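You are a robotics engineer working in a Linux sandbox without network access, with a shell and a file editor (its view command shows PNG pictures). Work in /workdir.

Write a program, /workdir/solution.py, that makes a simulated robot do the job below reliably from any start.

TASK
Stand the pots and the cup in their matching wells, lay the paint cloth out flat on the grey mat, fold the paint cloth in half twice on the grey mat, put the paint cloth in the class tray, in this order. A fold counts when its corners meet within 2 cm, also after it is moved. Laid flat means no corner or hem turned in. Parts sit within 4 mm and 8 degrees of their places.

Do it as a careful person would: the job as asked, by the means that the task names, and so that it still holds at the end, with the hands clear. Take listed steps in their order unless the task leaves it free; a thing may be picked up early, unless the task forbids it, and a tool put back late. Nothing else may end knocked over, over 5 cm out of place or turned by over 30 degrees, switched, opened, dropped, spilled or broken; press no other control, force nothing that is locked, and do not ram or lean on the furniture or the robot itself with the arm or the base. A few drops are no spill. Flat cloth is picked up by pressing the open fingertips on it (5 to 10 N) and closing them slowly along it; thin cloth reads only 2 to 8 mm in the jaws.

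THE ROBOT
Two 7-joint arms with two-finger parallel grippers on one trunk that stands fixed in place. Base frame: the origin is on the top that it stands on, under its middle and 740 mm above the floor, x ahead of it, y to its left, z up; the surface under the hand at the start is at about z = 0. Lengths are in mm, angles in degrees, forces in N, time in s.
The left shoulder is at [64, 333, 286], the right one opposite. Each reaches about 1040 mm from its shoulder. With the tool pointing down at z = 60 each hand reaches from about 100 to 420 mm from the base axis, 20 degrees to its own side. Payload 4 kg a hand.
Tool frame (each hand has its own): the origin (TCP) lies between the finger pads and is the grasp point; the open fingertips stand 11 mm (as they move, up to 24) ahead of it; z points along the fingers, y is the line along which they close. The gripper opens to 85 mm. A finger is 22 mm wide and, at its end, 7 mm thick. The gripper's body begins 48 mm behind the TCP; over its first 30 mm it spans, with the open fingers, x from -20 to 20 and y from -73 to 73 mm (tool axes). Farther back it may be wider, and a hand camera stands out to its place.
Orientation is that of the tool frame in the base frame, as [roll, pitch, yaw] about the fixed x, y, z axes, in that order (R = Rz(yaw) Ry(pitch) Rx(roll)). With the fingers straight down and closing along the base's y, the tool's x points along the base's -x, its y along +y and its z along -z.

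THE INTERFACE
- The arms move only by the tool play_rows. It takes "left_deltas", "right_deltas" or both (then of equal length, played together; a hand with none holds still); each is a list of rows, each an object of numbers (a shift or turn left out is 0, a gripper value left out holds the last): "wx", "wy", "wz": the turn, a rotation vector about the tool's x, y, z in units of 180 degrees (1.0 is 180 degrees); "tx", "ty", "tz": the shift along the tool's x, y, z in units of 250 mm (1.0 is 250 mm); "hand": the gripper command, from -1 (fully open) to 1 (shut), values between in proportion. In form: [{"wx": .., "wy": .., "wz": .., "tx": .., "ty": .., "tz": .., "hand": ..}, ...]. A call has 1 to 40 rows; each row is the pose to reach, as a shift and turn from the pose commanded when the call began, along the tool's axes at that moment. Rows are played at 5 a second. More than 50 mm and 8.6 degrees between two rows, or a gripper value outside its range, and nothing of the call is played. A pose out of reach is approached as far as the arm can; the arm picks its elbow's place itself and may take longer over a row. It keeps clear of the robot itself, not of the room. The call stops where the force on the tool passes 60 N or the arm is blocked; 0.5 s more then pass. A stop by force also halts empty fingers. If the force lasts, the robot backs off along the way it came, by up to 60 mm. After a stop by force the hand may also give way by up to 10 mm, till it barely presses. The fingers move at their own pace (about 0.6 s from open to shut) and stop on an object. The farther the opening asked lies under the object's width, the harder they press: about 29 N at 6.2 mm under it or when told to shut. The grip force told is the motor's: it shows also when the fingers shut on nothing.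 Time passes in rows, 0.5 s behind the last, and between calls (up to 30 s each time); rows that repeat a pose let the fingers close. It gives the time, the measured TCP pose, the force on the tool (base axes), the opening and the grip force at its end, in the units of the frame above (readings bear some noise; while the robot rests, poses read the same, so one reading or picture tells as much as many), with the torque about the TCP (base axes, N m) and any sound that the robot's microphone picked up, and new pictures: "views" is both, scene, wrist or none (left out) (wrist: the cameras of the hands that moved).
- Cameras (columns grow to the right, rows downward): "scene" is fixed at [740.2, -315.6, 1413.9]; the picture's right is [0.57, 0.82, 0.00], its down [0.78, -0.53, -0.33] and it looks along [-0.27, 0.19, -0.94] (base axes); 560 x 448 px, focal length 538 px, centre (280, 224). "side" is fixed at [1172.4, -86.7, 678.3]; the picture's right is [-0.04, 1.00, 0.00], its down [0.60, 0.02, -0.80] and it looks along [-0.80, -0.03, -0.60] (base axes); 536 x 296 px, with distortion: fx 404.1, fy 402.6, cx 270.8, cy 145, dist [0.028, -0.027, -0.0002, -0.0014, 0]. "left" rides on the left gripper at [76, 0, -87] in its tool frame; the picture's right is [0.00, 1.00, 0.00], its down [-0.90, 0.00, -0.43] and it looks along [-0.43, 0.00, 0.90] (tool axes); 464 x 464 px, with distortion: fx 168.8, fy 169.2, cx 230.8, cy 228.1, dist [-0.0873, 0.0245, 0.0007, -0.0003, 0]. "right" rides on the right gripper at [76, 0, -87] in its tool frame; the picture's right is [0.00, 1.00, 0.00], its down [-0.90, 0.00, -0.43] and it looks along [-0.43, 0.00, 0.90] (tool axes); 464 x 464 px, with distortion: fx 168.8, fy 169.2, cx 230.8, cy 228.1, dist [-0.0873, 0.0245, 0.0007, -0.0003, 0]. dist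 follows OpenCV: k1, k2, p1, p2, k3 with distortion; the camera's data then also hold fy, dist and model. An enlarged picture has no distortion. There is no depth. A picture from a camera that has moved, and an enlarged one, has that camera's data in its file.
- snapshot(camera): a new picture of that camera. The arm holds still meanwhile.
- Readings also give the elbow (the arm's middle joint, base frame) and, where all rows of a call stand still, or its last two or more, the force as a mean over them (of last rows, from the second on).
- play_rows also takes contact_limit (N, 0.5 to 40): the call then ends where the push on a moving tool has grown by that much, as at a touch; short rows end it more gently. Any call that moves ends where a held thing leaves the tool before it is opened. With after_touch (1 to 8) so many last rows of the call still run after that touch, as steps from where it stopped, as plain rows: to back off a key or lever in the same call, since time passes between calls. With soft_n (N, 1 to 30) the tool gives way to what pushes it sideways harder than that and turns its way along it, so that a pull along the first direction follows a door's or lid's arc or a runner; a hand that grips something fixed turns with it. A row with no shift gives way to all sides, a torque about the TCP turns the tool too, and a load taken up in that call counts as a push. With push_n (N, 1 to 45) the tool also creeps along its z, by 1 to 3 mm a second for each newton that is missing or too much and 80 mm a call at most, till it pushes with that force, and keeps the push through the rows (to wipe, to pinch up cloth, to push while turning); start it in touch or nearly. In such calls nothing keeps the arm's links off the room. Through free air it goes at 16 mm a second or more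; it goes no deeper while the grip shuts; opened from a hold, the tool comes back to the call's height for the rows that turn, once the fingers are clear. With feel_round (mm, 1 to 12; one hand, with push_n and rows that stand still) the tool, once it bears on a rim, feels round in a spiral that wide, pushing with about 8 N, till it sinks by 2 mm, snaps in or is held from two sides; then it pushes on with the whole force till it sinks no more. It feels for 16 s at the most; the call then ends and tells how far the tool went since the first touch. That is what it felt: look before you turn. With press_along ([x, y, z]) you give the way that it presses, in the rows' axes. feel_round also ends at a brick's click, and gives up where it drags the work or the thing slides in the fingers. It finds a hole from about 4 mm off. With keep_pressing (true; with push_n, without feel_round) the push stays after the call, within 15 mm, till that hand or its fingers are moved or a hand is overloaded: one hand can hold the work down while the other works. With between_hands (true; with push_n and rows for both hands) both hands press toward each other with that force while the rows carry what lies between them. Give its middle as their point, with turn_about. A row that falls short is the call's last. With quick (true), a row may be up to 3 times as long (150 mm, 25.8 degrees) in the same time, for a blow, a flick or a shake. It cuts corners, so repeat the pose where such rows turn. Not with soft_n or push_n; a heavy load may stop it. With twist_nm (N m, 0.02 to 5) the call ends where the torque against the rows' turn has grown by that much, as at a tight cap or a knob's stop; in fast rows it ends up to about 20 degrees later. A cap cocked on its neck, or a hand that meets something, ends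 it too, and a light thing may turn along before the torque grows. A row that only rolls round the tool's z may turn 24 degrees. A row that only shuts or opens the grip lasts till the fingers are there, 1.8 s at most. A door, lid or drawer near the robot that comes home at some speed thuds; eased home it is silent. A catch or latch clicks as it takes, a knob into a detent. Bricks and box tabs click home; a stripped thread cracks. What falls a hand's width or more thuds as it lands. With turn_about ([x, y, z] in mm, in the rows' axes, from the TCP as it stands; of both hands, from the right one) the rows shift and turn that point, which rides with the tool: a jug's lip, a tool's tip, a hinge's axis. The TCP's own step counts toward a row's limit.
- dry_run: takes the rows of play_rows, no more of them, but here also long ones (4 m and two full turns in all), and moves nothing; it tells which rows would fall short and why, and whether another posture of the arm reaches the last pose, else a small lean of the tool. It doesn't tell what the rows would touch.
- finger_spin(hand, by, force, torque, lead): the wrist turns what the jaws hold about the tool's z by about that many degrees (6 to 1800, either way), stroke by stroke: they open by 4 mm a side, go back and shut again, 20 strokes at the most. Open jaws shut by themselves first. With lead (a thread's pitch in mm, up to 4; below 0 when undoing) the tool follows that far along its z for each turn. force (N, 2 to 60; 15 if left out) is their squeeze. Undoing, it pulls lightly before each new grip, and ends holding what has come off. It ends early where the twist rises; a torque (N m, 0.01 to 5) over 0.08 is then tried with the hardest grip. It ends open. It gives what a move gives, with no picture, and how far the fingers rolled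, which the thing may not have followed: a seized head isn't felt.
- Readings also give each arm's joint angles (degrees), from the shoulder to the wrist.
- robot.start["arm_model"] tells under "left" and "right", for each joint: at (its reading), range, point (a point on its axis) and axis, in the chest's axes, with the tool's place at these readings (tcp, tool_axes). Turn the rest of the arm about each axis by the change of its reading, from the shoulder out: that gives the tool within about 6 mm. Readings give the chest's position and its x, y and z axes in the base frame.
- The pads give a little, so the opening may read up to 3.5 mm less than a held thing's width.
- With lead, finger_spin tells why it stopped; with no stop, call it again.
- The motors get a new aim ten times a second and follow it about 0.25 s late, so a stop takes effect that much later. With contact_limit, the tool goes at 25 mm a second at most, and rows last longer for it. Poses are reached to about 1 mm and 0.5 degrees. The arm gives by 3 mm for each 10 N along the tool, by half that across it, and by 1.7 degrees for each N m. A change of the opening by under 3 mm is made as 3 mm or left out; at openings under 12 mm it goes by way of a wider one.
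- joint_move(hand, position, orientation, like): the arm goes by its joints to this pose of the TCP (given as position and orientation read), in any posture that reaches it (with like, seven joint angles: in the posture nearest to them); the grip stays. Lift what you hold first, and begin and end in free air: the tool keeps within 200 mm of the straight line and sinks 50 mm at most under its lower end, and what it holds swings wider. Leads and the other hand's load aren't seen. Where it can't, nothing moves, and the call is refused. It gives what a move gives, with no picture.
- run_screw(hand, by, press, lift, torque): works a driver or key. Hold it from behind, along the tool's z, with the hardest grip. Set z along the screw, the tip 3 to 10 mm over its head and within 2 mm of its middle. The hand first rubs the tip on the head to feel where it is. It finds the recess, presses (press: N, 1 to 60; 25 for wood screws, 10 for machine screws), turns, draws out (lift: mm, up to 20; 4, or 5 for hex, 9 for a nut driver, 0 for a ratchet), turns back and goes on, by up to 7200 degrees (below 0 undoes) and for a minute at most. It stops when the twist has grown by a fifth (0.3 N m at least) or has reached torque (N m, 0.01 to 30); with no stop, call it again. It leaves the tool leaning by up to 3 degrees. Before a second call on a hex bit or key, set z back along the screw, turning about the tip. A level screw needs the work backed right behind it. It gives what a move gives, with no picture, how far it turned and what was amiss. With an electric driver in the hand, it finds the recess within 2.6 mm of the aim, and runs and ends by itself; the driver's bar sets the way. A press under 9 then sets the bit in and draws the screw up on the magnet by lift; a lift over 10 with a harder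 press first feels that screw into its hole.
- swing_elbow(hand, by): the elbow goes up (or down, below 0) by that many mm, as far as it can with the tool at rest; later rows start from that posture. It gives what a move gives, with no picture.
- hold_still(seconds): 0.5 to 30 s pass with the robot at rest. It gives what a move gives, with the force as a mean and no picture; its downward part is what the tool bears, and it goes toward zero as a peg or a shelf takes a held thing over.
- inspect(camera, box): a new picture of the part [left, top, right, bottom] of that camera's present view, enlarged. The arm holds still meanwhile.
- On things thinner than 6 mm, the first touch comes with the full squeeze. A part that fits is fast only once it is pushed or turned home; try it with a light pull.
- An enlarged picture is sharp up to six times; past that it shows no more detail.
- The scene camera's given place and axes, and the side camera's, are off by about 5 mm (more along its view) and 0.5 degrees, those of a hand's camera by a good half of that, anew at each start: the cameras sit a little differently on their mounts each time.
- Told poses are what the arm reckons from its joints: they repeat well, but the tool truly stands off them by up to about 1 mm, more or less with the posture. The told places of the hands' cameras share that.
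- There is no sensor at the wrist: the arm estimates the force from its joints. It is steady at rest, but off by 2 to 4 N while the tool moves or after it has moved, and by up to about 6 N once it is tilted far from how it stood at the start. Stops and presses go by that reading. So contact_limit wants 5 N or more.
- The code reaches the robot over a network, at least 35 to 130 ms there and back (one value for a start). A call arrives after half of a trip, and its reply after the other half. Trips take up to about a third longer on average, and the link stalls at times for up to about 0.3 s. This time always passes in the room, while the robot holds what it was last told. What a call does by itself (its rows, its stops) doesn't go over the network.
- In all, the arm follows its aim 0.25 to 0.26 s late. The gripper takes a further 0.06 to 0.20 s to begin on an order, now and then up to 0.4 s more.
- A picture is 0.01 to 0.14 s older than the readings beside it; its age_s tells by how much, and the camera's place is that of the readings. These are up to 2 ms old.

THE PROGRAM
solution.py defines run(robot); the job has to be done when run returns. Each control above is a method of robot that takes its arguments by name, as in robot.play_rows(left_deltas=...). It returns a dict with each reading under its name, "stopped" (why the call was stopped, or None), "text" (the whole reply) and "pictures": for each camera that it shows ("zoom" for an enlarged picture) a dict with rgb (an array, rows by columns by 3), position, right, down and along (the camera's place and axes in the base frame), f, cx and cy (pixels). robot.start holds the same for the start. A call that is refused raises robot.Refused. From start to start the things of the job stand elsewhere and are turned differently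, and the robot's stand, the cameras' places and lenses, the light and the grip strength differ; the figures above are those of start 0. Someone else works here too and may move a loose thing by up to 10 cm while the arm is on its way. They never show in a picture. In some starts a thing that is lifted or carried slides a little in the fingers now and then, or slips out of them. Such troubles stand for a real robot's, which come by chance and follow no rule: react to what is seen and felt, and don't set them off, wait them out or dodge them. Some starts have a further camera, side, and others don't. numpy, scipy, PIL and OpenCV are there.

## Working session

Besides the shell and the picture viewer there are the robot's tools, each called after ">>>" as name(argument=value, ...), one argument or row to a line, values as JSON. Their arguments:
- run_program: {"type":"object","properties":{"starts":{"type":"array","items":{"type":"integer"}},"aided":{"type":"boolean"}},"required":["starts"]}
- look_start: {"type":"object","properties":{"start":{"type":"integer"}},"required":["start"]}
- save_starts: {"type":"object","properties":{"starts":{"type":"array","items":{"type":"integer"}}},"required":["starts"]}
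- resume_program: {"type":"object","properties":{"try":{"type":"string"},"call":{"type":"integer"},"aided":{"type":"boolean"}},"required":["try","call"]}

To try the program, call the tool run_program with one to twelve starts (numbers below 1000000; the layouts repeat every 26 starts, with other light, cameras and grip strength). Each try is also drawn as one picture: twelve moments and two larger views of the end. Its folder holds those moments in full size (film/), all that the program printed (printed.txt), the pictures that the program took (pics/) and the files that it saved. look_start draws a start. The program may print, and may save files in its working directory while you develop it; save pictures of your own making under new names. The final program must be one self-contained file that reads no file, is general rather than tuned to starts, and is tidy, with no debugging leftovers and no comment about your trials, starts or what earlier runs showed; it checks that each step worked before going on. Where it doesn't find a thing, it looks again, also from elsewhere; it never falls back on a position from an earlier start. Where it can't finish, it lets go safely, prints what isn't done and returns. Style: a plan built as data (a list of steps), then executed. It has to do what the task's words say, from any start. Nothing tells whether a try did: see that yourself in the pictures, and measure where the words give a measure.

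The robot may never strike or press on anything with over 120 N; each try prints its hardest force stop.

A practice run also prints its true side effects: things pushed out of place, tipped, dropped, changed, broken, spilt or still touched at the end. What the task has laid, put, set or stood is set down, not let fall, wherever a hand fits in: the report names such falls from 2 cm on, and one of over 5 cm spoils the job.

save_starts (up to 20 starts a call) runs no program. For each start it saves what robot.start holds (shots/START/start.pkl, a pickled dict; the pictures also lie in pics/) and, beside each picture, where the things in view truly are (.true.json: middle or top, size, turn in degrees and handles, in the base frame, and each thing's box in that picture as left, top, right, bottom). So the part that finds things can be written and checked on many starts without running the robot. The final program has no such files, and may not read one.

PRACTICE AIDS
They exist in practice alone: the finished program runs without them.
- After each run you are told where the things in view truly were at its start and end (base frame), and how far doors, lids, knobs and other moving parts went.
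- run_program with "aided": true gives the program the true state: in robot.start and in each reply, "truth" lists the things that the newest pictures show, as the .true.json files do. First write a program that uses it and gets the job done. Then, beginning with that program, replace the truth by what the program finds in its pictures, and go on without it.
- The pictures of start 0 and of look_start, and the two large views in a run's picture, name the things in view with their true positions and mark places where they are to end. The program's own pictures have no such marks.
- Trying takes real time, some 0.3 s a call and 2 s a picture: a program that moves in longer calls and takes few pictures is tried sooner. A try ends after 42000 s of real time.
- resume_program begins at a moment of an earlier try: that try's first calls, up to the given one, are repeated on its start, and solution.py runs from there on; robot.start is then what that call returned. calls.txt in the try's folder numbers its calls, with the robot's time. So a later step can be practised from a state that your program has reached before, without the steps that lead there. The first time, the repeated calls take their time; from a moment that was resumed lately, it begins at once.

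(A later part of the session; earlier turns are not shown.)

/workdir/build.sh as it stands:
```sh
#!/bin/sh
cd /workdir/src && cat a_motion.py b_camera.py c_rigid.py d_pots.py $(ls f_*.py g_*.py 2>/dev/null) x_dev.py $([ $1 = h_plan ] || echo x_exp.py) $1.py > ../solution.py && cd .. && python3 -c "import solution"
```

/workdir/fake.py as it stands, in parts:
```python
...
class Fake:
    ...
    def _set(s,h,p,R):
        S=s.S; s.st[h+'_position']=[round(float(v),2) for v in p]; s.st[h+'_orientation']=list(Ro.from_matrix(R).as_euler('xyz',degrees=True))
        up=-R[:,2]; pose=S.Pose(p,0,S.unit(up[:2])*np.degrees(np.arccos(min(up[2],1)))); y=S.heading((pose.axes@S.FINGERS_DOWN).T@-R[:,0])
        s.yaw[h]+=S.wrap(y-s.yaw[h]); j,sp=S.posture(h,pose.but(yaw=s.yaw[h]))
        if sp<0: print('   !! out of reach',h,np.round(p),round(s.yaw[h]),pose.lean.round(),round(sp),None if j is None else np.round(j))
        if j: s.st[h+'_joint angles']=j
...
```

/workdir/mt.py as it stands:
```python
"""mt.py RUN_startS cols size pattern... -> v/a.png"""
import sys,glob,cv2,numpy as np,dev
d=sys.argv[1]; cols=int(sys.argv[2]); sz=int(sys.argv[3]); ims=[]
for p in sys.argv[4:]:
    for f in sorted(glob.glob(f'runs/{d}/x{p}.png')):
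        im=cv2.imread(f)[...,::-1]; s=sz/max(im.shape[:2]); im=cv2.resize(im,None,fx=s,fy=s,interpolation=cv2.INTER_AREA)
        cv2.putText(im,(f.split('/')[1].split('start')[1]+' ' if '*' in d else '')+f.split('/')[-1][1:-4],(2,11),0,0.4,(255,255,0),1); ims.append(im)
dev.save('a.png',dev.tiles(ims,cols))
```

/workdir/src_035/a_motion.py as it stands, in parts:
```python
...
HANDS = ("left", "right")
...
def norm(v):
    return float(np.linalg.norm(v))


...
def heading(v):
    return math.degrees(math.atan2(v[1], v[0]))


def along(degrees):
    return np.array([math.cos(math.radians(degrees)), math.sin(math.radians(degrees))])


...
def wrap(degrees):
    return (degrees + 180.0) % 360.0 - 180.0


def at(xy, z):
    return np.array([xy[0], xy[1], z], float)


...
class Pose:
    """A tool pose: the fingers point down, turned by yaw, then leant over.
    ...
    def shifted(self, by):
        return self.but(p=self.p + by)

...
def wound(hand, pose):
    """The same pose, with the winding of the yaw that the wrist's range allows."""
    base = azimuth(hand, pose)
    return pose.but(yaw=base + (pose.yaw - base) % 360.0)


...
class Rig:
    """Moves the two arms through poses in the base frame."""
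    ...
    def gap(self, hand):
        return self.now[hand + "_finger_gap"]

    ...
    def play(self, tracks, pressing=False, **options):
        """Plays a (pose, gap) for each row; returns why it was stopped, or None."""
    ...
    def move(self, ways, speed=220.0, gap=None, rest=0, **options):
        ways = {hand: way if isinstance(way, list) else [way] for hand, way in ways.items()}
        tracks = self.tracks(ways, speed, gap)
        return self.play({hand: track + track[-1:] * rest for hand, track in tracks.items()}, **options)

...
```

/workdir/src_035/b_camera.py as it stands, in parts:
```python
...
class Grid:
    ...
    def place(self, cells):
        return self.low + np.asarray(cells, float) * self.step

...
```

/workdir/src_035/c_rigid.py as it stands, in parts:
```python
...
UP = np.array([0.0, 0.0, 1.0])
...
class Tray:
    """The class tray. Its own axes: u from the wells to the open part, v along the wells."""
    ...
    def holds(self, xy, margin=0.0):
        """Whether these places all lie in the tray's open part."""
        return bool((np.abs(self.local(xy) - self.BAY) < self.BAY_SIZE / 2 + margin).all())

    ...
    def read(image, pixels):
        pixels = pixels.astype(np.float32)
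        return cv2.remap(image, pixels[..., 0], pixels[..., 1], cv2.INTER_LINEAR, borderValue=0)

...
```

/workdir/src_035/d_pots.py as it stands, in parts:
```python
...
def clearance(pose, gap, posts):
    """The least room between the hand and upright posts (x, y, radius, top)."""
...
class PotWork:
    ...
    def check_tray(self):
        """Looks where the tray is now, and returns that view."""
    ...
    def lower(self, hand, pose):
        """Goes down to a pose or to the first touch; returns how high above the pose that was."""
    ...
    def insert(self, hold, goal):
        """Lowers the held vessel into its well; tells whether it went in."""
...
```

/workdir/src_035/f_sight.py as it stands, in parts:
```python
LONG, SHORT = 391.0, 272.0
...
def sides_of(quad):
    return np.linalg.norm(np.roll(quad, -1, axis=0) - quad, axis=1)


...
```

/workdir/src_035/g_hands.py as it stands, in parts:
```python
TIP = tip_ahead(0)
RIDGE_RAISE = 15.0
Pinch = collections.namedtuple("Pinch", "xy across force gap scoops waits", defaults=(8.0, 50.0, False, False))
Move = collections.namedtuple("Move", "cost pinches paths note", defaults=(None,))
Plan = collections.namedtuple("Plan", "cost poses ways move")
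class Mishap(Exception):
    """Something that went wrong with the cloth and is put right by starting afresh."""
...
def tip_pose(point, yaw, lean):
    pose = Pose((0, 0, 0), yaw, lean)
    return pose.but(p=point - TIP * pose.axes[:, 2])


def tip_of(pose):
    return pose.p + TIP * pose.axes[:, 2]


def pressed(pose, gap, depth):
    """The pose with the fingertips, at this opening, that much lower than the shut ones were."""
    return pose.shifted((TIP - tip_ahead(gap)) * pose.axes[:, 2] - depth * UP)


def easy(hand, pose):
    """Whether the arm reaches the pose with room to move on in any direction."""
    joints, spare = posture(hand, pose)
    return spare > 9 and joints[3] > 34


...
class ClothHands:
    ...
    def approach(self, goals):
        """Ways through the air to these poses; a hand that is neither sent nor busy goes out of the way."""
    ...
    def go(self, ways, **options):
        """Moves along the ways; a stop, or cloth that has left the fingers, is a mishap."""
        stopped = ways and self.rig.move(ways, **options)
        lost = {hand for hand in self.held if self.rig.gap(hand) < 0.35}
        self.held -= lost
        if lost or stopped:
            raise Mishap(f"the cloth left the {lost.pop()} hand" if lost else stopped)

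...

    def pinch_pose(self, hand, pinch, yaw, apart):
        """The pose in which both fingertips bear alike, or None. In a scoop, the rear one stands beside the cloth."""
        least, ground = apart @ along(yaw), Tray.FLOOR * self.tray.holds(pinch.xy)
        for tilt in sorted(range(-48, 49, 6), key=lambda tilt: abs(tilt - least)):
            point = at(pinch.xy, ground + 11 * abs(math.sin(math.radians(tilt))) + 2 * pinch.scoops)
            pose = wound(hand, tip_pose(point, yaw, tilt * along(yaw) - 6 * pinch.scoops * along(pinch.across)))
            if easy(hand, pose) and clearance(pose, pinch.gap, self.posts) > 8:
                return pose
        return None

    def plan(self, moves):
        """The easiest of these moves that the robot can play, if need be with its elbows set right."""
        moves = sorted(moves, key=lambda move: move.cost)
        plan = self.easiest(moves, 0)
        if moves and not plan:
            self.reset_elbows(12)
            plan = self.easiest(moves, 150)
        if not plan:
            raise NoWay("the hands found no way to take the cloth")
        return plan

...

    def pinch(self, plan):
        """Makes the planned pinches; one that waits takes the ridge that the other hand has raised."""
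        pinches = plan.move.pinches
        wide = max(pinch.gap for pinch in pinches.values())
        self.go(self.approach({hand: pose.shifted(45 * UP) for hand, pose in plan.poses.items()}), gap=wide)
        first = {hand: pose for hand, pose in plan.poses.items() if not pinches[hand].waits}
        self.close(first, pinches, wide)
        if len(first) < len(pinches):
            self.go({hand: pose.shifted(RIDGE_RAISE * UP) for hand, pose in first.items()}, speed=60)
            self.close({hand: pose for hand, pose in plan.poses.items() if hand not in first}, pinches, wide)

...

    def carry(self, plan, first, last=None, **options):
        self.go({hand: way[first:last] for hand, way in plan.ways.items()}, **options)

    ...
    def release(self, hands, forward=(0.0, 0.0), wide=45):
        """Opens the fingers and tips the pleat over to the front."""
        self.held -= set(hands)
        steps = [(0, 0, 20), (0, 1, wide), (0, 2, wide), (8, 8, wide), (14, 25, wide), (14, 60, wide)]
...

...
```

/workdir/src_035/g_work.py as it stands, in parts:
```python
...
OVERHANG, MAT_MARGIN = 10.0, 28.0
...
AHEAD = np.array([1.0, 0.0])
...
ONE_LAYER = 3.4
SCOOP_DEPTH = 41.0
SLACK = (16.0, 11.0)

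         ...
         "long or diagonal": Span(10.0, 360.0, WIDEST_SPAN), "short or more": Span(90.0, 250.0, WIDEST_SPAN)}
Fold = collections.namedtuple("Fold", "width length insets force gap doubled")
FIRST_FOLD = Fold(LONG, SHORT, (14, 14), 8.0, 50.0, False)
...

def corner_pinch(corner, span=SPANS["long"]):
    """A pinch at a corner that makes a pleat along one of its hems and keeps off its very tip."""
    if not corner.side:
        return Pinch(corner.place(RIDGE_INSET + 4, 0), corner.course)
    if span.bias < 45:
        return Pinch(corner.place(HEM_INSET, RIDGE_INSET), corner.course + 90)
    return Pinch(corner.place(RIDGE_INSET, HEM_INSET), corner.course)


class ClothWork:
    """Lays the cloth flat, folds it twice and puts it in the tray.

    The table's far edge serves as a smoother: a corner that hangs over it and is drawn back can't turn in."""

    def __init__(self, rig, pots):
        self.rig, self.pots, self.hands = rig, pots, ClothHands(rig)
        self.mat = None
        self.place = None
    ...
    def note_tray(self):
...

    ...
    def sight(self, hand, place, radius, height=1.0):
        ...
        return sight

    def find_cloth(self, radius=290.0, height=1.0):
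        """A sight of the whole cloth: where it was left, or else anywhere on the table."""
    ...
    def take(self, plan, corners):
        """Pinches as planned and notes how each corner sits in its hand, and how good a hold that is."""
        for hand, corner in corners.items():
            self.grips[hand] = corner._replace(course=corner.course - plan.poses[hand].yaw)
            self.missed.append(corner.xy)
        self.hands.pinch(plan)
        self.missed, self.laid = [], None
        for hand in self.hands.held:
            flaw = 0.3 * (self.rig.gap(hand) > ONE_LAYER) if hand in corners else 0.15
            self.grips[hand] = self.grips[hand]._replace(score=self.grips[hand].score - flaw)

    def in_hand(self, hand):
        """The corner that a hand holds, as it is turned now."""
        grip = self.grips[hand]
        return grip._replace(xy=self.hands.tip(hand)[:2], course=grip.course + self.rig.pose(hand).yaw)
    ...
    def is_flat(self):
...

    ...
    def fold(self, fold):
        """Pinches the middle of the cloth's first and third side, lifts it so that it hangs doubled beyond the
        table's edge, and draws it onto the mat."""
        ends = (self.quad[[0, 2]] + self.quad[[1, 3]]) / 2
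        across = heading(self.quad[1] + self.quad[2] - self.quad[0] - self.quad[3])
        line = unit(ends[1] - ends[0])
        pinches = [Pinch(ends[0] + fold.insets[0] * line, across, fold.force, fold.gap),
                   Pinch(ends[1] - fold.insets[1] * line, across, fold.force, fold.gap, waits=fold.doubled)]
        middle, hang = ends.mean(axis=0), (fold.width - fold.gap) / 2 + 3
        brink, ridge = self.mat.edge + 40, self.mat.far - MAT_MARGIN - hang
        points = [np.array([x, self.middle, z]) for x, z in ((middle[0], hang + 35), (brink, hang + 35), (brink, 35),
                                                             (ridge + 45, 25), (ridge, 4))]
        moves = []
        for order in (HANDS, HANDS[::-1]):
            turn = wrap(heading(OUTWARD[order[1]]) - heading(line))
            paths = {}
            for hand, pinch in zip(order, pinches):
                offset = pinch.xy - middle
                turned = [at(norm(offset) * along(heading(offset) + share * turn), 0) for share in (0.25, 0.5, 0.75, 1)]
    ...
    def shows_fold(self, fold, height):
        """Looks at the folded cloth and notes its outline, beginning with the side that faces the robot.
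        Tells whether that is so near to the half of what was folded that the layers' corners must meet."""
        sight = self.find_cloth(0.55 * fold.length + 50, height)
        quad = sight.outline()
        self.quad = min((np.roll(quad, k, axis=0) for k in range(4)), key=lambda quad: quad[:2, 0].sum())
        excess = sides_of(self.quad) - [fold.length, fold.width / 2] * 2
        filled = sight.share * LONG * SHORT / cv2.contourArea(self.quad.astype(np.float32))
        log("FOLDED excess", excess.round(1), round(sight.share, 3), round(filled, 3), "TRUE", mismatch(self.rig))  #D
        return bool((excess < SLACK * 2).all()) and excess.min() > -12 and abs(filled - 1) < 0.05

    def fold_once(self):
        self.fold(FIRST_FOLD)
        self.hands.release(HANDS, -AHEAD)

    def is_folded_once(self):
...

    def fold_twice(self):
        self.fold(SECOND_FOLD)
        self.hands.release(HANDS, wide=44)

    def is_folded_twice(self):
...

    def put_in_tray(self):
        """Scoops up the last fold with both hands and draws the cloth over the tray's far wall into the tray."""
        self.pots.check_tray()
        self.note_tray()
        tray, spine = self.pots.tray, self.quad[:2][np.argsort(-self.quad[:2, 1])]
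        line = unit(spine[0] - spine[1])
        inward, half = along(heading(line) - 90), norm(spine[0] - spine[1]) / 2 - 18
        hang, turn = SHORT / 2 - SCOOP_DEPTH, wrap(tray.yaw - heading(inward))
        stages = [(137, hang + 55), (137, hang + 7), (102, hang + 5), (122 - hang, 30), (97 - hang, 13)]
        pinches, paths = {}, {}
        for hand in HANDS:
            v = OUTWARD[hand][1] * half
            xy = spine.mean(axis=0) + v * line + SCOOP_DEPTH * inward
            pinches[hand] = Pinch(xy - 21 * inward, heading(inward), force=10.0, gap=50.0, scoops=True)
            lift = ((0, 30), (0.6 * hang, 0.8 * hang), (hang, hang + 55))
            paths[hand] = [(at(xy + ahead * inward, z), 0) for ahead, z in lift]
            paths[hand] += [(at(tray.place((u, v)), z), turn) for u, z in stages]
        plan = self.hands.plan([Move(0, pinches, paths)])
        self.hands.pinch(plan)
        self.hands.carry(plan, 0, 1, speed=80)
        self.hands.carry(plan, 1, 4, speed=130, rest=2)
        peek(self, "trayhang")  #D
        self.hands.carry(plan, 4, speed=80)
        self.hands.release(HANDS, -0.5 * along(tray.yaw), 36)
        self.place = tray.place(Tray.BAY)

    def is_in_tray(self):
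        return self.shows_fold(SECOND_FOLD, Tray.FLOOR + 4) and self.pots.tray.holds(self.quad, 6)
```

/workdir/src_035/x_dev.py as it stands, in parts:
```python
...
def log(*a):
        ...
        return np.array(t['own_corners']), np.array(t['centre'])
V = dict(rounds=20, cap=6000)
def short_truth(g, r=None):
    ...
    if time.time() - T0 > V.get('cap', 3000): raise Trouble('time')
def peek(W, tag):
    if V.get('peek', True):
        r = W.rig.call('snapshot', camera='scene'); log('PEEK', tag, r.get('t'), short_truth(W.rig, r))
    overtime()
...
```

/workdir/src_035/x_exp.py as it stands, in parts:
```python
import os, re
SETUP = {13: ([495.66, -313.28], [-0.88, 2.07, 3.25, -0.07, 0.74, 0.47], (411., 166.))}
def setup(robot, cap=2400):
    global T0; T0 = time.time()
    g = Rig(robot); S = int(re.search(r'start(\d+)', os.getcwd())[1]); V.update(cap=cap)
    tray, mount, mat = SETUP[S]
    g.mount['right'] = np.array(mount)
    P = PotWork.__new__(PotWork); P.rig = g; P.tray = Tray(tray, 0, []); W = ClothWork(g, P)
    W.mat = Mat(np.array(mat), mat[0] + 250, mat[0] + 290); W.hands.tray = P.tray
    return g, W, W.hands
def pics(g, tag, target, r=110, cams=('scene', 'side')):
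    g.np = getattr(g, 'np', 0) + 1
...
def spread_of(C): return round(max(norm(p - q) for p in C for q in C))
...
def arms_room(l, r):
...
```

```bash
cd /workdir && python3 - <<'E'
import re
p='src/g_hands.py'; s=open(p).read()
s=s.replace('''RIDGE_RAISE = 15.0
Pinch = collections.namedtuple("Pinch", "xy across force gap scoops waits", defaults=(8.0, 50.0, False, False))
''','''PINCH_GAP = 50.0
Pinch = collections.namedtuple("Pinch", "xy across force bares", defaults=(8.0, None))
''')
a=s.index('    def pinch_pose('); b=s.index('    def plan(self, moves)')
s=s[:a]+'''    def pinch_pose(self, hand, pinch, yaw, apart):
        """The pose in which both fingertips bear alike, or None."""
        least, ground = apart @ along(yaw), Tray.FLOOR * self.tray.holds(pinch.xy)
        for tilt in sorted(range(-48, 49, 6), key=lambda tilt: abs(tilt - least)):
            point = at(pinch.xy, ground + 11 * abs(math.sin(math.radians(tilt))))
            pose = wound(hand, tip_pose(point, yaw, tilt * along(yaw)))
            if easy(hand, pose) and clearance(pose, PINCH_GAP, self.posts) > 8:
                return pose
        return None

'''+s[b:]
a=s.index('    def pinch(self, plan)'); b=s.index('    def carry(self, plan')
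s=s[:a]+'''    def press(self, tracks):
        """Plays rows of (pose, gap) that keep the fingertips on the table."""
        stopped = self.rig.play(tracks, pressing=True)
        if stopped:
            raise Mishap(stopped)

    def bare(self, hand, pose, shift):
        """Draws the upper of two layers aside with the open fingertips, so that a pinch in this pose takes the lower."""
        steps = [(0, -25), (0, -10), (0, -3), (0, V["bare"]), (0, V["bare"]), (0.25, V["bare"]), (0.5, V["bare"]), (0.75, V["bare"]), (1, V["bare"]), (1, V["bare"]), (1, V["bare"]), (1, -5), (1, -25)]
        self.press({hand: [(pressed(pose, PINCH_GAP, depth).shifted(at(share * shift, 0)), PINCH_GAP) for share, depth in steps]})
        peek(self, "bared", tip_of(pose), 60)  #D

    def pinch(self, plan):
        """Presses the open fingertips on the cloth and closes them along it."""
        rig, tracks = self.rig, {}
        self.go(self.approach({hand: pose.shifted(45 * UP) for hand, pose in plan.poses.items()}), gap=PINCH_GAP)
        for hand, pinch in plan.move.pinches.items():
            if pinch.bares is not None:
                self.bare(hand, plan.poses[hand], pinch.bares)
        self.press({hand: [(pressed(pose, PINCH_GAP, depth), PINCH_GAP) for depth in (-25, -12, -6, -2, 1, 2, 2, 2)]
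                    for hand, pose in plan.poses.items()})
        for hand, pose in plan.poses.items():
            depth = 2 + np.clip(0.6 * (plan.move.pinches[hand].force - rig.now[hand + "_ft_force"][2]), -1, 8)
            log("   press", hand, rig.now[hand + "_ft_force"][2], round(depth, 1))  #D
            gaps = (PINCH_GAP, PINCH_GAP, *np.linspace(PINCH_GAP, 13, 7)[1:], 0, 0)
            tracks[hand] = [(pressed(pose, gap, depth), gap) for gap in gaps]
        self.held |= set(tracks)
        self.press(tracks)
        log("PINCH", {h: (rig.gap(h), round(rig.now[h + "_ft_force"][2])) for h in tracks})  #D
        self.go({})

'''+s[b:]
open(p,'w').write(s)

p='src/g_work.py'; s=open(p).read()
s=s.replace('SCOOP_DEPTH = 41.0\n','CREASE_INSET, BARING = 14.0, 16.0\n')
a=s.index('Fold = collections'); b=s.index('\n\ndef corner_pinch')
s=s[:a]+'''Fold = collections.namedtuple("Fold", "width length doubled reach")
FIRST_FOLD = Fold(SHORT, LONG, False, 510.0)
SECOND_FOLD = Fold(LONG, SHORT / 2, True, 640.0)
'''+s[b:]
a=s.index('        pinches = [Pinch(ends[0]'); b=s.index('        points = [np.array([x, self.middle, z])')
s=s[:a]+'''        pinches = [Pinch(ends[0] + CREASE_INSET * line, across), Pinch(ends[1] - CREASE_INSET * line, across)]
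        if fold.doubled:
            pinches[1] = Pinch(ends[1] - (CREASE_INSET + 4) * line, across, bares=-BARING * line)
        middle, hang = ends.mean(axis=0), (fold.width - PINCH_GAP) / 2 + 3
        brink, ridge = self.mat.edge + 40, min(self.mat.far - MAT_MARGIN, fold.reach) - hang
'''+s[b:]
s=s.replace('''        self.hands.pinch(plan)
        self.hands.carry(plan, 0, 1, speed=80)
        self.hands.carry(plan, 1, 7, speed=130, rest=1)
        peek(self, "foldhang")  #D
        self.hands.carry(plan, 7, speed=100)
        peek(self, "foldlaid")  #D
        self.place = np.array([self.mat.far - MAT_MARGIN - fold.width / 4, self.middle])
''','''        self.hands.pinch(plan)
        self.hands.carry(plan, 0, 1, speed=80)
        peek(self, "foldlift", at(ends[1], 15), 70)  #D
        self.hands.carry(plan, 1, 7, speed=130, rest=1)
        peek(self, "foldhang", at((brink, self.middle), hang / 2 + 35), 0.3 * LONG + 0.2 * fold.length)  #D
        self.hands.carry(plan, 7, speed=100)
        self.place = np.array([ridge + hang - fold.width / 4, self.middle])
        peek(self, "foldlaid", at(self.place, 10), 0.3 * LONG + 0.2 * fold.length)  #D
''')
s=s.replace('self.find_cloth(0.55 * fold.length + 50, height)','self.find_cloth(math.hypot(fold.length, fold.width / 2) / 2 + 50, height)')
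s=s.replace('''        self.fold(FIRST_FOLD)
''','''        self.quad = np.roll(self.quad, 1, axis=0)
        self.fold(FIRST_FOLD)
''')
s=s.replace('self.hands.release(HANDS, wide=44)','self.hands.release(HANDS, -AHEAD)')
a=s.index('    def put_in_tray'); b=s.index('    def is_in_tray')
s=s[:a]+'''    def put_in_tray(self):
        """Pinches the middle of the last crease and trails the cloth over the tray's wall into the tray."""
        self.pots.check_tray()
        self.note_tray()
        tray, crease = self.pots.tray, self.quad[:2].mean(axis=0)
        course = heading(crease - self.quad.mean(axis=0))
        start, u = crease - CREASE_INSET * along(course), Tray.BAY[0]
        points = [at(start, 25), at(start + (-35, -45), 40), at(start + (-35, -120), 55)]
        points += [at(tray.place(uv), z) for uv, z in (((u + 5, 170), 75), ((u + 5, 90), 75), ((u, -10), 40), ((u, -60), 25), ((u, -85), 10))]
        plan = self.hands.plan([Move(0, {"right": Pinch(start, course + 90, V["cf"])}, {"right": trailing(points, course)})])
        self.hands.pinch(plan)
        self.hands.carry(plan, 0, 1, speed=80)
        peek(self, "traylift", at(start, 10), 90)  #D
        self.hands.carry(plan, 1, 3, speed=90)
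        peek(self, "trayturn", at(start + (30, -50), 20), 130)  #D
        self.hands.carry(plan, 3, 5, speed=90)
        peek(self, "traywall", at(tray.place((u, 160)), 20), 130)  #D
        self.hands.carry(plan, 5, speed=90)
        peek(self, "trayin", at(tray.place((u, 0)), 20), 130)  #D
        self.hands.release(["right"], 0.5 * along(tray.yaw + 90))
        self.place = tray.place(Tray.BAY)

'''+s[b:]
s=s.replace('''class ClothWork:''','''def trailing(points, course, length=130.0):
    """The points, each with the turn that cloth of this course makes as it is trailed through them."""
    path, turn = [(points[0], 0.0)], 0.0
    for start, end in zip(points, points[1:]):
        askew = math.radians(wrap(heading(end - start) - course - turn))
        turn += math.degrees(askew - 2 * math.atan(math.tan(askew / 2) * math.exp(-norm((end - start)[:2]) / length)))
        path.append((end, turn))
    return path


class ClothWork:''')
s=s.replace('''        excess = sides_of(self.quad) - [fold.length, fold.width / 2] * 2
''','''        if self.pots.tray.holds(sight.centre):
            self.quad = np.roll(self.quad, 1, axis=0)
        excess = sides_of(self.quad) - [fold.length, fold.width / 2] * 2
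''')
open(p,'w').write(s)

p='src/x_dev.py'; s=open(p).read()
s=s.replace("V = dict(rounds=20, cap=6000)","V = dict(rounds=20, cap=6000, bare=0.0, cf=8.0)")
s=s.replace('''def peek(W, tag):
    if V.get('peek', True):''','''def peek(W, tag, target=None, r=110):
    if target is not None and V.get('cams') and tag not in V.get('skip', ()):
        pics(W.rig, tag, target, r, V['cams'].get(tag, V['cams'][None]))
    elif V.get('peek', True):''')
open(p,'w').write(s)
p='src/x_exp.py'; s=open(p).read()
s=s.replace("SETUP = {13:","SETUP = {6: ([496.75, -312.22], [0.08, -3.25, -1.7, -0.22, -0.14, 0.03], (411., 172.)), 13:")
s=s.replace("W.hands.tray = P.tray\n","W.hands.tray = P.tray\n    P.check_tray = lambda: None; P.lies = {}; P.stood = set()\n")
open(p,'w').write(s)
E
cat > src/e19.py <<'E'
def run(robot):
    g, W, H = setup(robot, 3000)
    V['cams'] = {None: ('scene', 'side'), 'bared': ('scene', 'side', 'left'), 'foldlift': ('side', 'left'), 'traylift': ('side', 'right')}
    try:
        W.place = np.array([497., 140.])
        log('FLAT', W.is_flat(), W.quad.round())
        V['skip'] = ('foldlift', 'foldlaid')
        W.fold_once(); log('ONCE', W.is_folded_once(), W.quad.round(), g.C.round())
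        V['skip'] = ()
        W.fold_twice(); log('TWICE', W.is_folded_twice(), W.quad.round(), spread_of(g.C))
        pics(g, 'folded', at(W.place, 5), 120)
        W.put_in_tray(); log('TRAY', W.is_in_tray(), W.quad.round(), spread_of(g.C))
        pics(g, 'end', at(W.place, 5), 130)
    except Exception as e:
        import traceback; log(traceback.format_exc())
E
./build.sh e19
cat > t18.py <<'E'
import sys, os, importlib, numpy as np
sys.path.insert(0,'/workdir'); import solution as S; from fake import Fake
os.makedirs('/tmp/x_start6',exist_ok=True); os.chdir('/tmp/x_start6')
S.log=lambda *a: print(*a) if not str(a[0]).startswith('     .') else None
f=Fake(6,S)
for h,p in (('right',(460,-100,330)),('left',(400,540,330))):
    f.yaw[h]=150; f._set(h,np.array(p),S.Pose(p,150).axes)
f.start=dict(f.st)
S.pics=lambda g,tag,*a,**k: print('PIC',tag,{h:(S.tip_of(g.pose(h)).round().tolist(),round(g.pose(h).yaw),g.pose(h).lean.round().tolist()) for h in S.HANDS},S.arms_room(g.pose('left'),g.pose('right')))
S.peek=lambda W,tag,*a: S.pics(W.rig,tag)
S.Rig.gap=lambda s,h: 2.0
Q=[[[374,322],[374,-68],[510,-68],[510,322]],[[438,195],[438,59],[633,59],[633,195]],[[0,0]]*4]
def shows(W,*a): W.quad=np.array(Q.pop(0),float); W.rig.C=np.zeros((4,3))
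def flat(W): W.quad=np.array([(632,337),(637,-53),(363,-54),(359,332)],float)
S.ClothWork.shows_fold=shows; S.ClothWork.is_flat=flat
S.run(f)
E
python3 t18.py 2>&1 | cut -c1-220
```

```text
FLAT None [[632. 337.]
 [637. -53.]
 [363. -54.]
 [359. 332.]]
  plan 4 12 0 None {'left': (91, [-0.0, 0.0]), 'right': (91, [-0.0, 0.0])}
   dry: ok
       ! 
       ! 
   press left 0.0 6.8
   press right 0.0 6.8
       ! 
PINCH {'left': (2.0, 0), 'right': (2.0, 0)}
       ! 
PIC foldlift {'left': ([496.0, 320.0, 30.0], 91, [-0.0, -0.0]), 'right': ([500.0, -40.0, 30.0], 91, [-0.0, -0.0])} 216
       ! 
PIC foldhang {'left': ([741.0, 307.0, 149.0], 90, [-6.0, 0.0]), 'right': ([741.0, -53.0, 149.0], 90, [-11.0, -5.0])} 232
       ! 
PIC foldlaid {'left': ([396.0, 307.0, 4.0], 90, [0.0, -0.0]), 'right': ([396.0, -53.0, 4.0], 90, [0.0, 0.0])} 216
       ! 
ONCE None [[374. 322.]
 [374. -68.]
 [510. -68.]
 [510. 322.]] [[0. 0. 0.]
 [0. 0. 0.]
 [0. 0. 0.]
 [0. 0. 0.]]
  plan 4 170 18 None {'right': (180, [-18.0, -0.0]), 'left': (180, [18.0, 0.0])}
   dry: ok
       ! 
       ! 
PIC bared {'left': ([475.0, 127.0, 25.0], 180, [18.0, 0.0]), 'right': ([388.0, 127.0, 48.0], 180, [-18.0, 0.0])} 31
       ! 
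   press right 0.0 6.8
   press left 0.0 6.8
       ! 
PINCH {'right': (2.0, 0), 'left': (2.0, 0)}
       ! 
PIC foldlift {'left': ([492.0, 127.0, 30.0], 180, [20.0, 0.0]), 'right': ([388.0, 127.0, 30.0], 180, [-20.0, -0.0])} 53
       ! 
PIC foldhang {'left': ([741.0, 177.0, 209.0], 270, [-6.0, 21.0]), 'right': ([741.0, 73.0, 209.0], 270, [-15.0, -29.0])} 79
       ! 
PIC foldlaid {'left': ([460.0, 177.0, 4.0], 270, [0.0, 20.0]), 'right': ([460.0, 73.0, 4.0], 270, [0.0, -20.0])} 54
       ! 
TWICE None [[438. 195.]
 [438.  59.]
 [633.  59.]
 [633. 195.]] 0
PIC folded {'left': ([446.0, 177.0, 64.0], 270, [0.0, 20.0]), 'right': ([446.0, 73.0, 64.0], 270, [0.0, -20.0])} 54
  plan 1 5 0 None {'right': (180, [-0.0, 0.0])}
   dry: ok
       ! 
       ! 
   press right 0.0 6.8
       ! 
PINCH {'right': (2.0, 0)}
       ! 
PIC traylift {'left': ([400.0, 540.0, 306.0], 150, [0.0, -0.0]), 'right': ([452.0, 127.0, 25.0], 180, [0.0, -0.0])} 295
       ! 
PIC trayturn {'left': ([400.0, 540.0, 306.0], 150, [0.0, -0.0]), 'right': ([417.0, 7.0, 55.0], 225, [0.0, -0.0])} 363
       ! 
PIC traywall {'left': ([400.0, 540.0, 306.0], 150, [0.0, -0.0]), 'right': ([529.0, -222.0, 75.0], 277, [0.0, -0.0])} 550
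       ! 
PIC trayin {'left': ([400.0, 540.0, 306.0], 150, [0.0, -0.0]), 'right': ([524.0, -397.0, 10.0], 271, [-0.0, -0.0])} 556
       ! 
TRAY None [[0. 0.]
 [0. 0.]
 [0. 0.]
 [0. 0.]] 0
PIC end {'left': ([400.0, 540.0, 306.0], 150, [0.0, -0.0]), 'right': ([524.0, -390.0, 70.0], 271, [-0.0, -0.0])} 556
```

>>> resume_program(
  try="034_start6",
  call=123,
  aided=true,
)

```text
start 6: the program ran to its end; ended at 391 s after 64 calls; force stops 0; side effects: none; picture: runs/036_start6/film.png
truly, at the start (base frame, mm): white class paint pot middle [359.0, -126.0, 22.0], turned -14.0 degrees; yellow class paint pot middle [107.0, -9.0, 22.0], turned -56.0 degrees; red class paint pot middle [241.0, -206.0, 22.0], turned 88.0 degrees; blue class paint pot middle [247.0, -117.0, 22.0], turned 140.0 degrees; black class paint pot middle [129.0, -177.0, 22.0], turned 137.0 degrees; green rinsing cup middle [471.0, -123.0, 30.0], turned -119.0 degrees; paint cloth middle [263.0, -335.0, 21.0], its own corners [[281.0, -352.0, 5.0], [188.0, -428.0, 3.0], [345.0, -392.0, 1.0], [293.0, -184.0, 2.0]], 30% lying open; grey mat top [410.0, 170.0, 0.0], turned -90.0 degrees; class tray top [522.0, -312.0, 6.0], turned -90.0 degrees; class tray middle [495.0, -312.0, 10.0], turned -90.0 degrees
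truly, at the end (base frame, mm): white class paint pot middle [406.0, -212.0, 28.0], turned -15.0 degrees; yellow class paint pot middle [406.0, -250.0, 28.0], turned 32.0 degrees; red class paint pot middle [406.0, -288.0, 28.0], turned 97.0 degrees; blue class paint pot middle [406.0, -326.0, 28.0], turned 139.0 degrees; black class paint pot middle [405.0, -363.0, 28.0], turned 136.0 degrees; green rinsing cup middle [407.0, -405.0, 36.0], turned -119.0 degrees; paint cloth middle [525.0, -311.0, 12.0], its own corners [[467.0, -216.0, 7.0], [453.0, -260.0, 9.0], [477.0, -202.0, 9.0], [478.0, -202.0, 7.0]], 26% lying open; grey mat top [410.0, 170.0, 0.0], turned -90.0 degrees; class tray top [524.0, -312.0, 6.0], turned -90.0 degrees; class tray middle [497.0, -312.0, 10.0], turned -90.0 degrees; teal t-shirt middle [275.0, 563.0, 31.0], its own corners (two of the hem, then the upper outer ends) [[197.0, 556.0, 1.0], [269.0, 566.0, 1.0], [325.0, 462.0, 1.0], [221.0, 638.0, 1.0]], the middle of its top edge [359.0, 539.0, 5.0], 20% lying open; folded teal t-shirt middle [531.0, 555.0, 31.0], turned -89.0 degrees; folded teal t-shirt middle [530.0, 547.0, 10.0], turned -91.0 degrees
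```

```bash
cd /workdir && grep -v "^     \.\|^       !" runs/036_start6/log.txt | cut -c1-260; ls runs/036_start6 | tr '\n' ' '; python3 mt.py 036_start6 5 330 '*'
```

```text
SIGHT 1 right 283.6 ('[[632,337,5],[637,-53,1],[363,-54,6],[359,332,1]]', 1.0) [(1, 4, 1, 1.0, 1.0), (3, 6, 1, 0.99, 1.0), (2, 2, -1, 0.97, 1.0), (0, 6, -1, 0.96, 1.0)]
FLAT True [[363. 339.]
 [363. -55.]
 [642. -56.]
 [640. 339.]]
  plan 4 8 0 None {'left': (90, [0.0, 0.0]), 'right': (270, [-0.0, -0.0])}
   dry: every row is in reach
   press left 7.9 2.1
   press right 6.5 2.9
PINCH {'left': (2.7, 9), 'right': (2.7, 6)}
PEEK foldlift None ('[[613,339,5],[616,-55,1],[392,-55,7],[388,335,1]]', 0.84)
PIC 1 foldhang 305.0 ('[[761,323,30],[751,-70,31],[738,-66,29],[745,318,29]]', 0.1) {'left': ([740, 310, 148], 90, 2.7), 'right': ([740, -55, 149], 270, 2.7)}
PEEK foldlaid None ('[[516,323,6],[517,-71,2],[515,-71,1],[516,320,1]]', 0.48)
SIGHT 2 right 316.9 ('[[517,323,6],[517,-71,2],[515,-71,1],[516,320,1]]', 0.51) [(3, 133, 1, 1.0, 1.0), (1, 4, 1, 0.99, 1.0), (2, 134, -1, 0.98, 1.0), (0, 6, -1, 0.98, 1.0)]
FOLDED excess [4.4 4.7 8.3 2. ] 0.523 1.005 TRUE (394, 391, 394)
ONCE True [[387. 324.]
 [384. -71.]
 [525. -75.]
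 [525. 324.]] [[517. 323.   6.]
 [517. -71.   2.]
 [515. -71.   1.]
 [516. 320.   1.]]
  plan 4 162 18 None {'right': (180, [-18.0, 0.0]), 'left': (180, [18.0, -0.0])}
   dry: every row is in reach
PIC 2 bared 325.5 ('[[516,318,6],[516,-67,2],[514,-68,1],[515,316,1]]', 0.5) {'left': ([490, 126, 25], 180, 50.4), 'right': ([401, 127, 49], 179, 50.1)}
   press right 4.5 4.1
   press left 7.0 2.6
PINCH {'right': (4.8, 7), 'left': (3.9, 7)}
PIC 3 foldlift 337.4 ('[[519,297,7],[506,-50,2],[503,-52,1],[517,297,1]]', 0.45) {'left': ([507, 125, 30], 180, 3.9), 'right': ([400, 126, 30], 180, 4.8)}
PIC 4 foldhang 345.2 ('[[720,168,29],[755,184,33],[737,175,25],[735,174,26]]', 0.07) {'left': ([741, 178, 207], 271, 3.6), 'right': ([740, 70, 211], 270, 4.8)}
PIC 5 foldlaid 351.2 ('[[624,196,1],[640,193,6],[639,193,2],[639,188,1]]', 0.25) {'left': ([461, 179, 6], 271, 3.6), 'right': ([462, 72, 7], 270, 3.9)}
SIGHT 3 right 359.9 ('[[624,196,1],[640,192,6],[639,192,2],[639,187,1]]', 0.27) [(1, 7, 1, 1.0, 1.0), (3, 133, -1, 0.99, 1.0)]
FOLDED excess [2.7 5.7 5.6 5.6] 0.265 1.0 TRUE (16, 5, 17)
TWICE True [[445. 194.]
 [445.  56.]
 [646.  53.]
 [647. 194.]] 17
PIC 6 folded 359.9 ('[[624,196,1],[640,192,6],[639,192,2],[639,187,1]]', 0.27) {'left': ([401, 539, 306], 150, 84.9), 'right': ([481, 75, 211], 224, 85.2)}
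  plan 1 2 0 None {'right': (180, [-0.0, 0.0])}
   dry: every row is in reach
   press right 11.5 1.0
PINCH {'right': (3.9, 10)}
PIC 7 traylift 375.5 ('[[618,199,1],[601,201,6],[632,193,3],[632,190,1]]', 0.24) {'left': ([401, 539, 306], 150, 84.9), 'right': ([459, 125, 24], 180, 2.1)}
PIC 8 trayturn 378.0 ('[[482,162,1],[453,140,6],[497,168,3],[498,166,1]]', 0.23) {'left': ([401, 539, 306], 150, 84.9), 'right': ([425, 5, 57], 224, 2.1)}
PIC 9 traywall 381.9 ('[[456,-75,1],[450,-122,4],[462,-60,3],[464,-61,1]]', 0.23) {'left': ([400, 539, 306], 150, 84.9), 'right': ([528, -222, 74], 277, 2.1)}
PIC 10 trayin 384.7 ('[[468,-215,7],[453,-262,9],[477,-201,9],[478,-202,7]]', 0.25) {'left': ([401, 539, 306], 150, 84.9), 'right': ([523, -396, 11], 271, 2.1)}
SIGHT 4 right 390.3 ('[[467,-216,7],[453,-260,9],[477,-202,9],[478,-202,7]]', 0.26) [(2, 5, 1, 0.59, 1.0), (3, 135, -1, 0.58, 1.0)]
FOLDED excess [ 29.   17.8 -10.2   1.5] 0.272 0.979 TRUE (46, 1, 63)
TRAY False [[ 608. -216.]
 [ 444. -197.]
 [ 466. -409.]
 [ 592. -412.]] 63
PIC 11 end 390.3 ('[[467,-216,7],[453,-260,9],[477,-202,9],[478,-202,7]]', 0.26) {'left': ([400, 539, 306], 150, 84.9), 'right': ([448, -315, 211], 182, 85.2)}
calls.txt film film.png log.txt pics printed.txt sight01.png sight02.png sight03.png sight04.png solution.py x01_foldhang_scene.png x01_foldhang_side.png x02_bared_left.png x02_bared_scene.png x02_bared_side.png x03_foldlift_left.png x03_foldlift_side.png x04_foldhang_scene.png x04_foldhang_side.png x05_foldlaid_scene.png x05_foldlaid_side.png x06_folded_scene.png x06_folded_side.png x07_traylift_right.png x07_traylift_side.png x08_trayturn_scene.png x08_trayturn_side.png x09_traywall_scene.png x09_traywall_side.png x10_trayin_scene.png x10_trayin_side.png x11_end_scene.png x11_end_side.png 
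```

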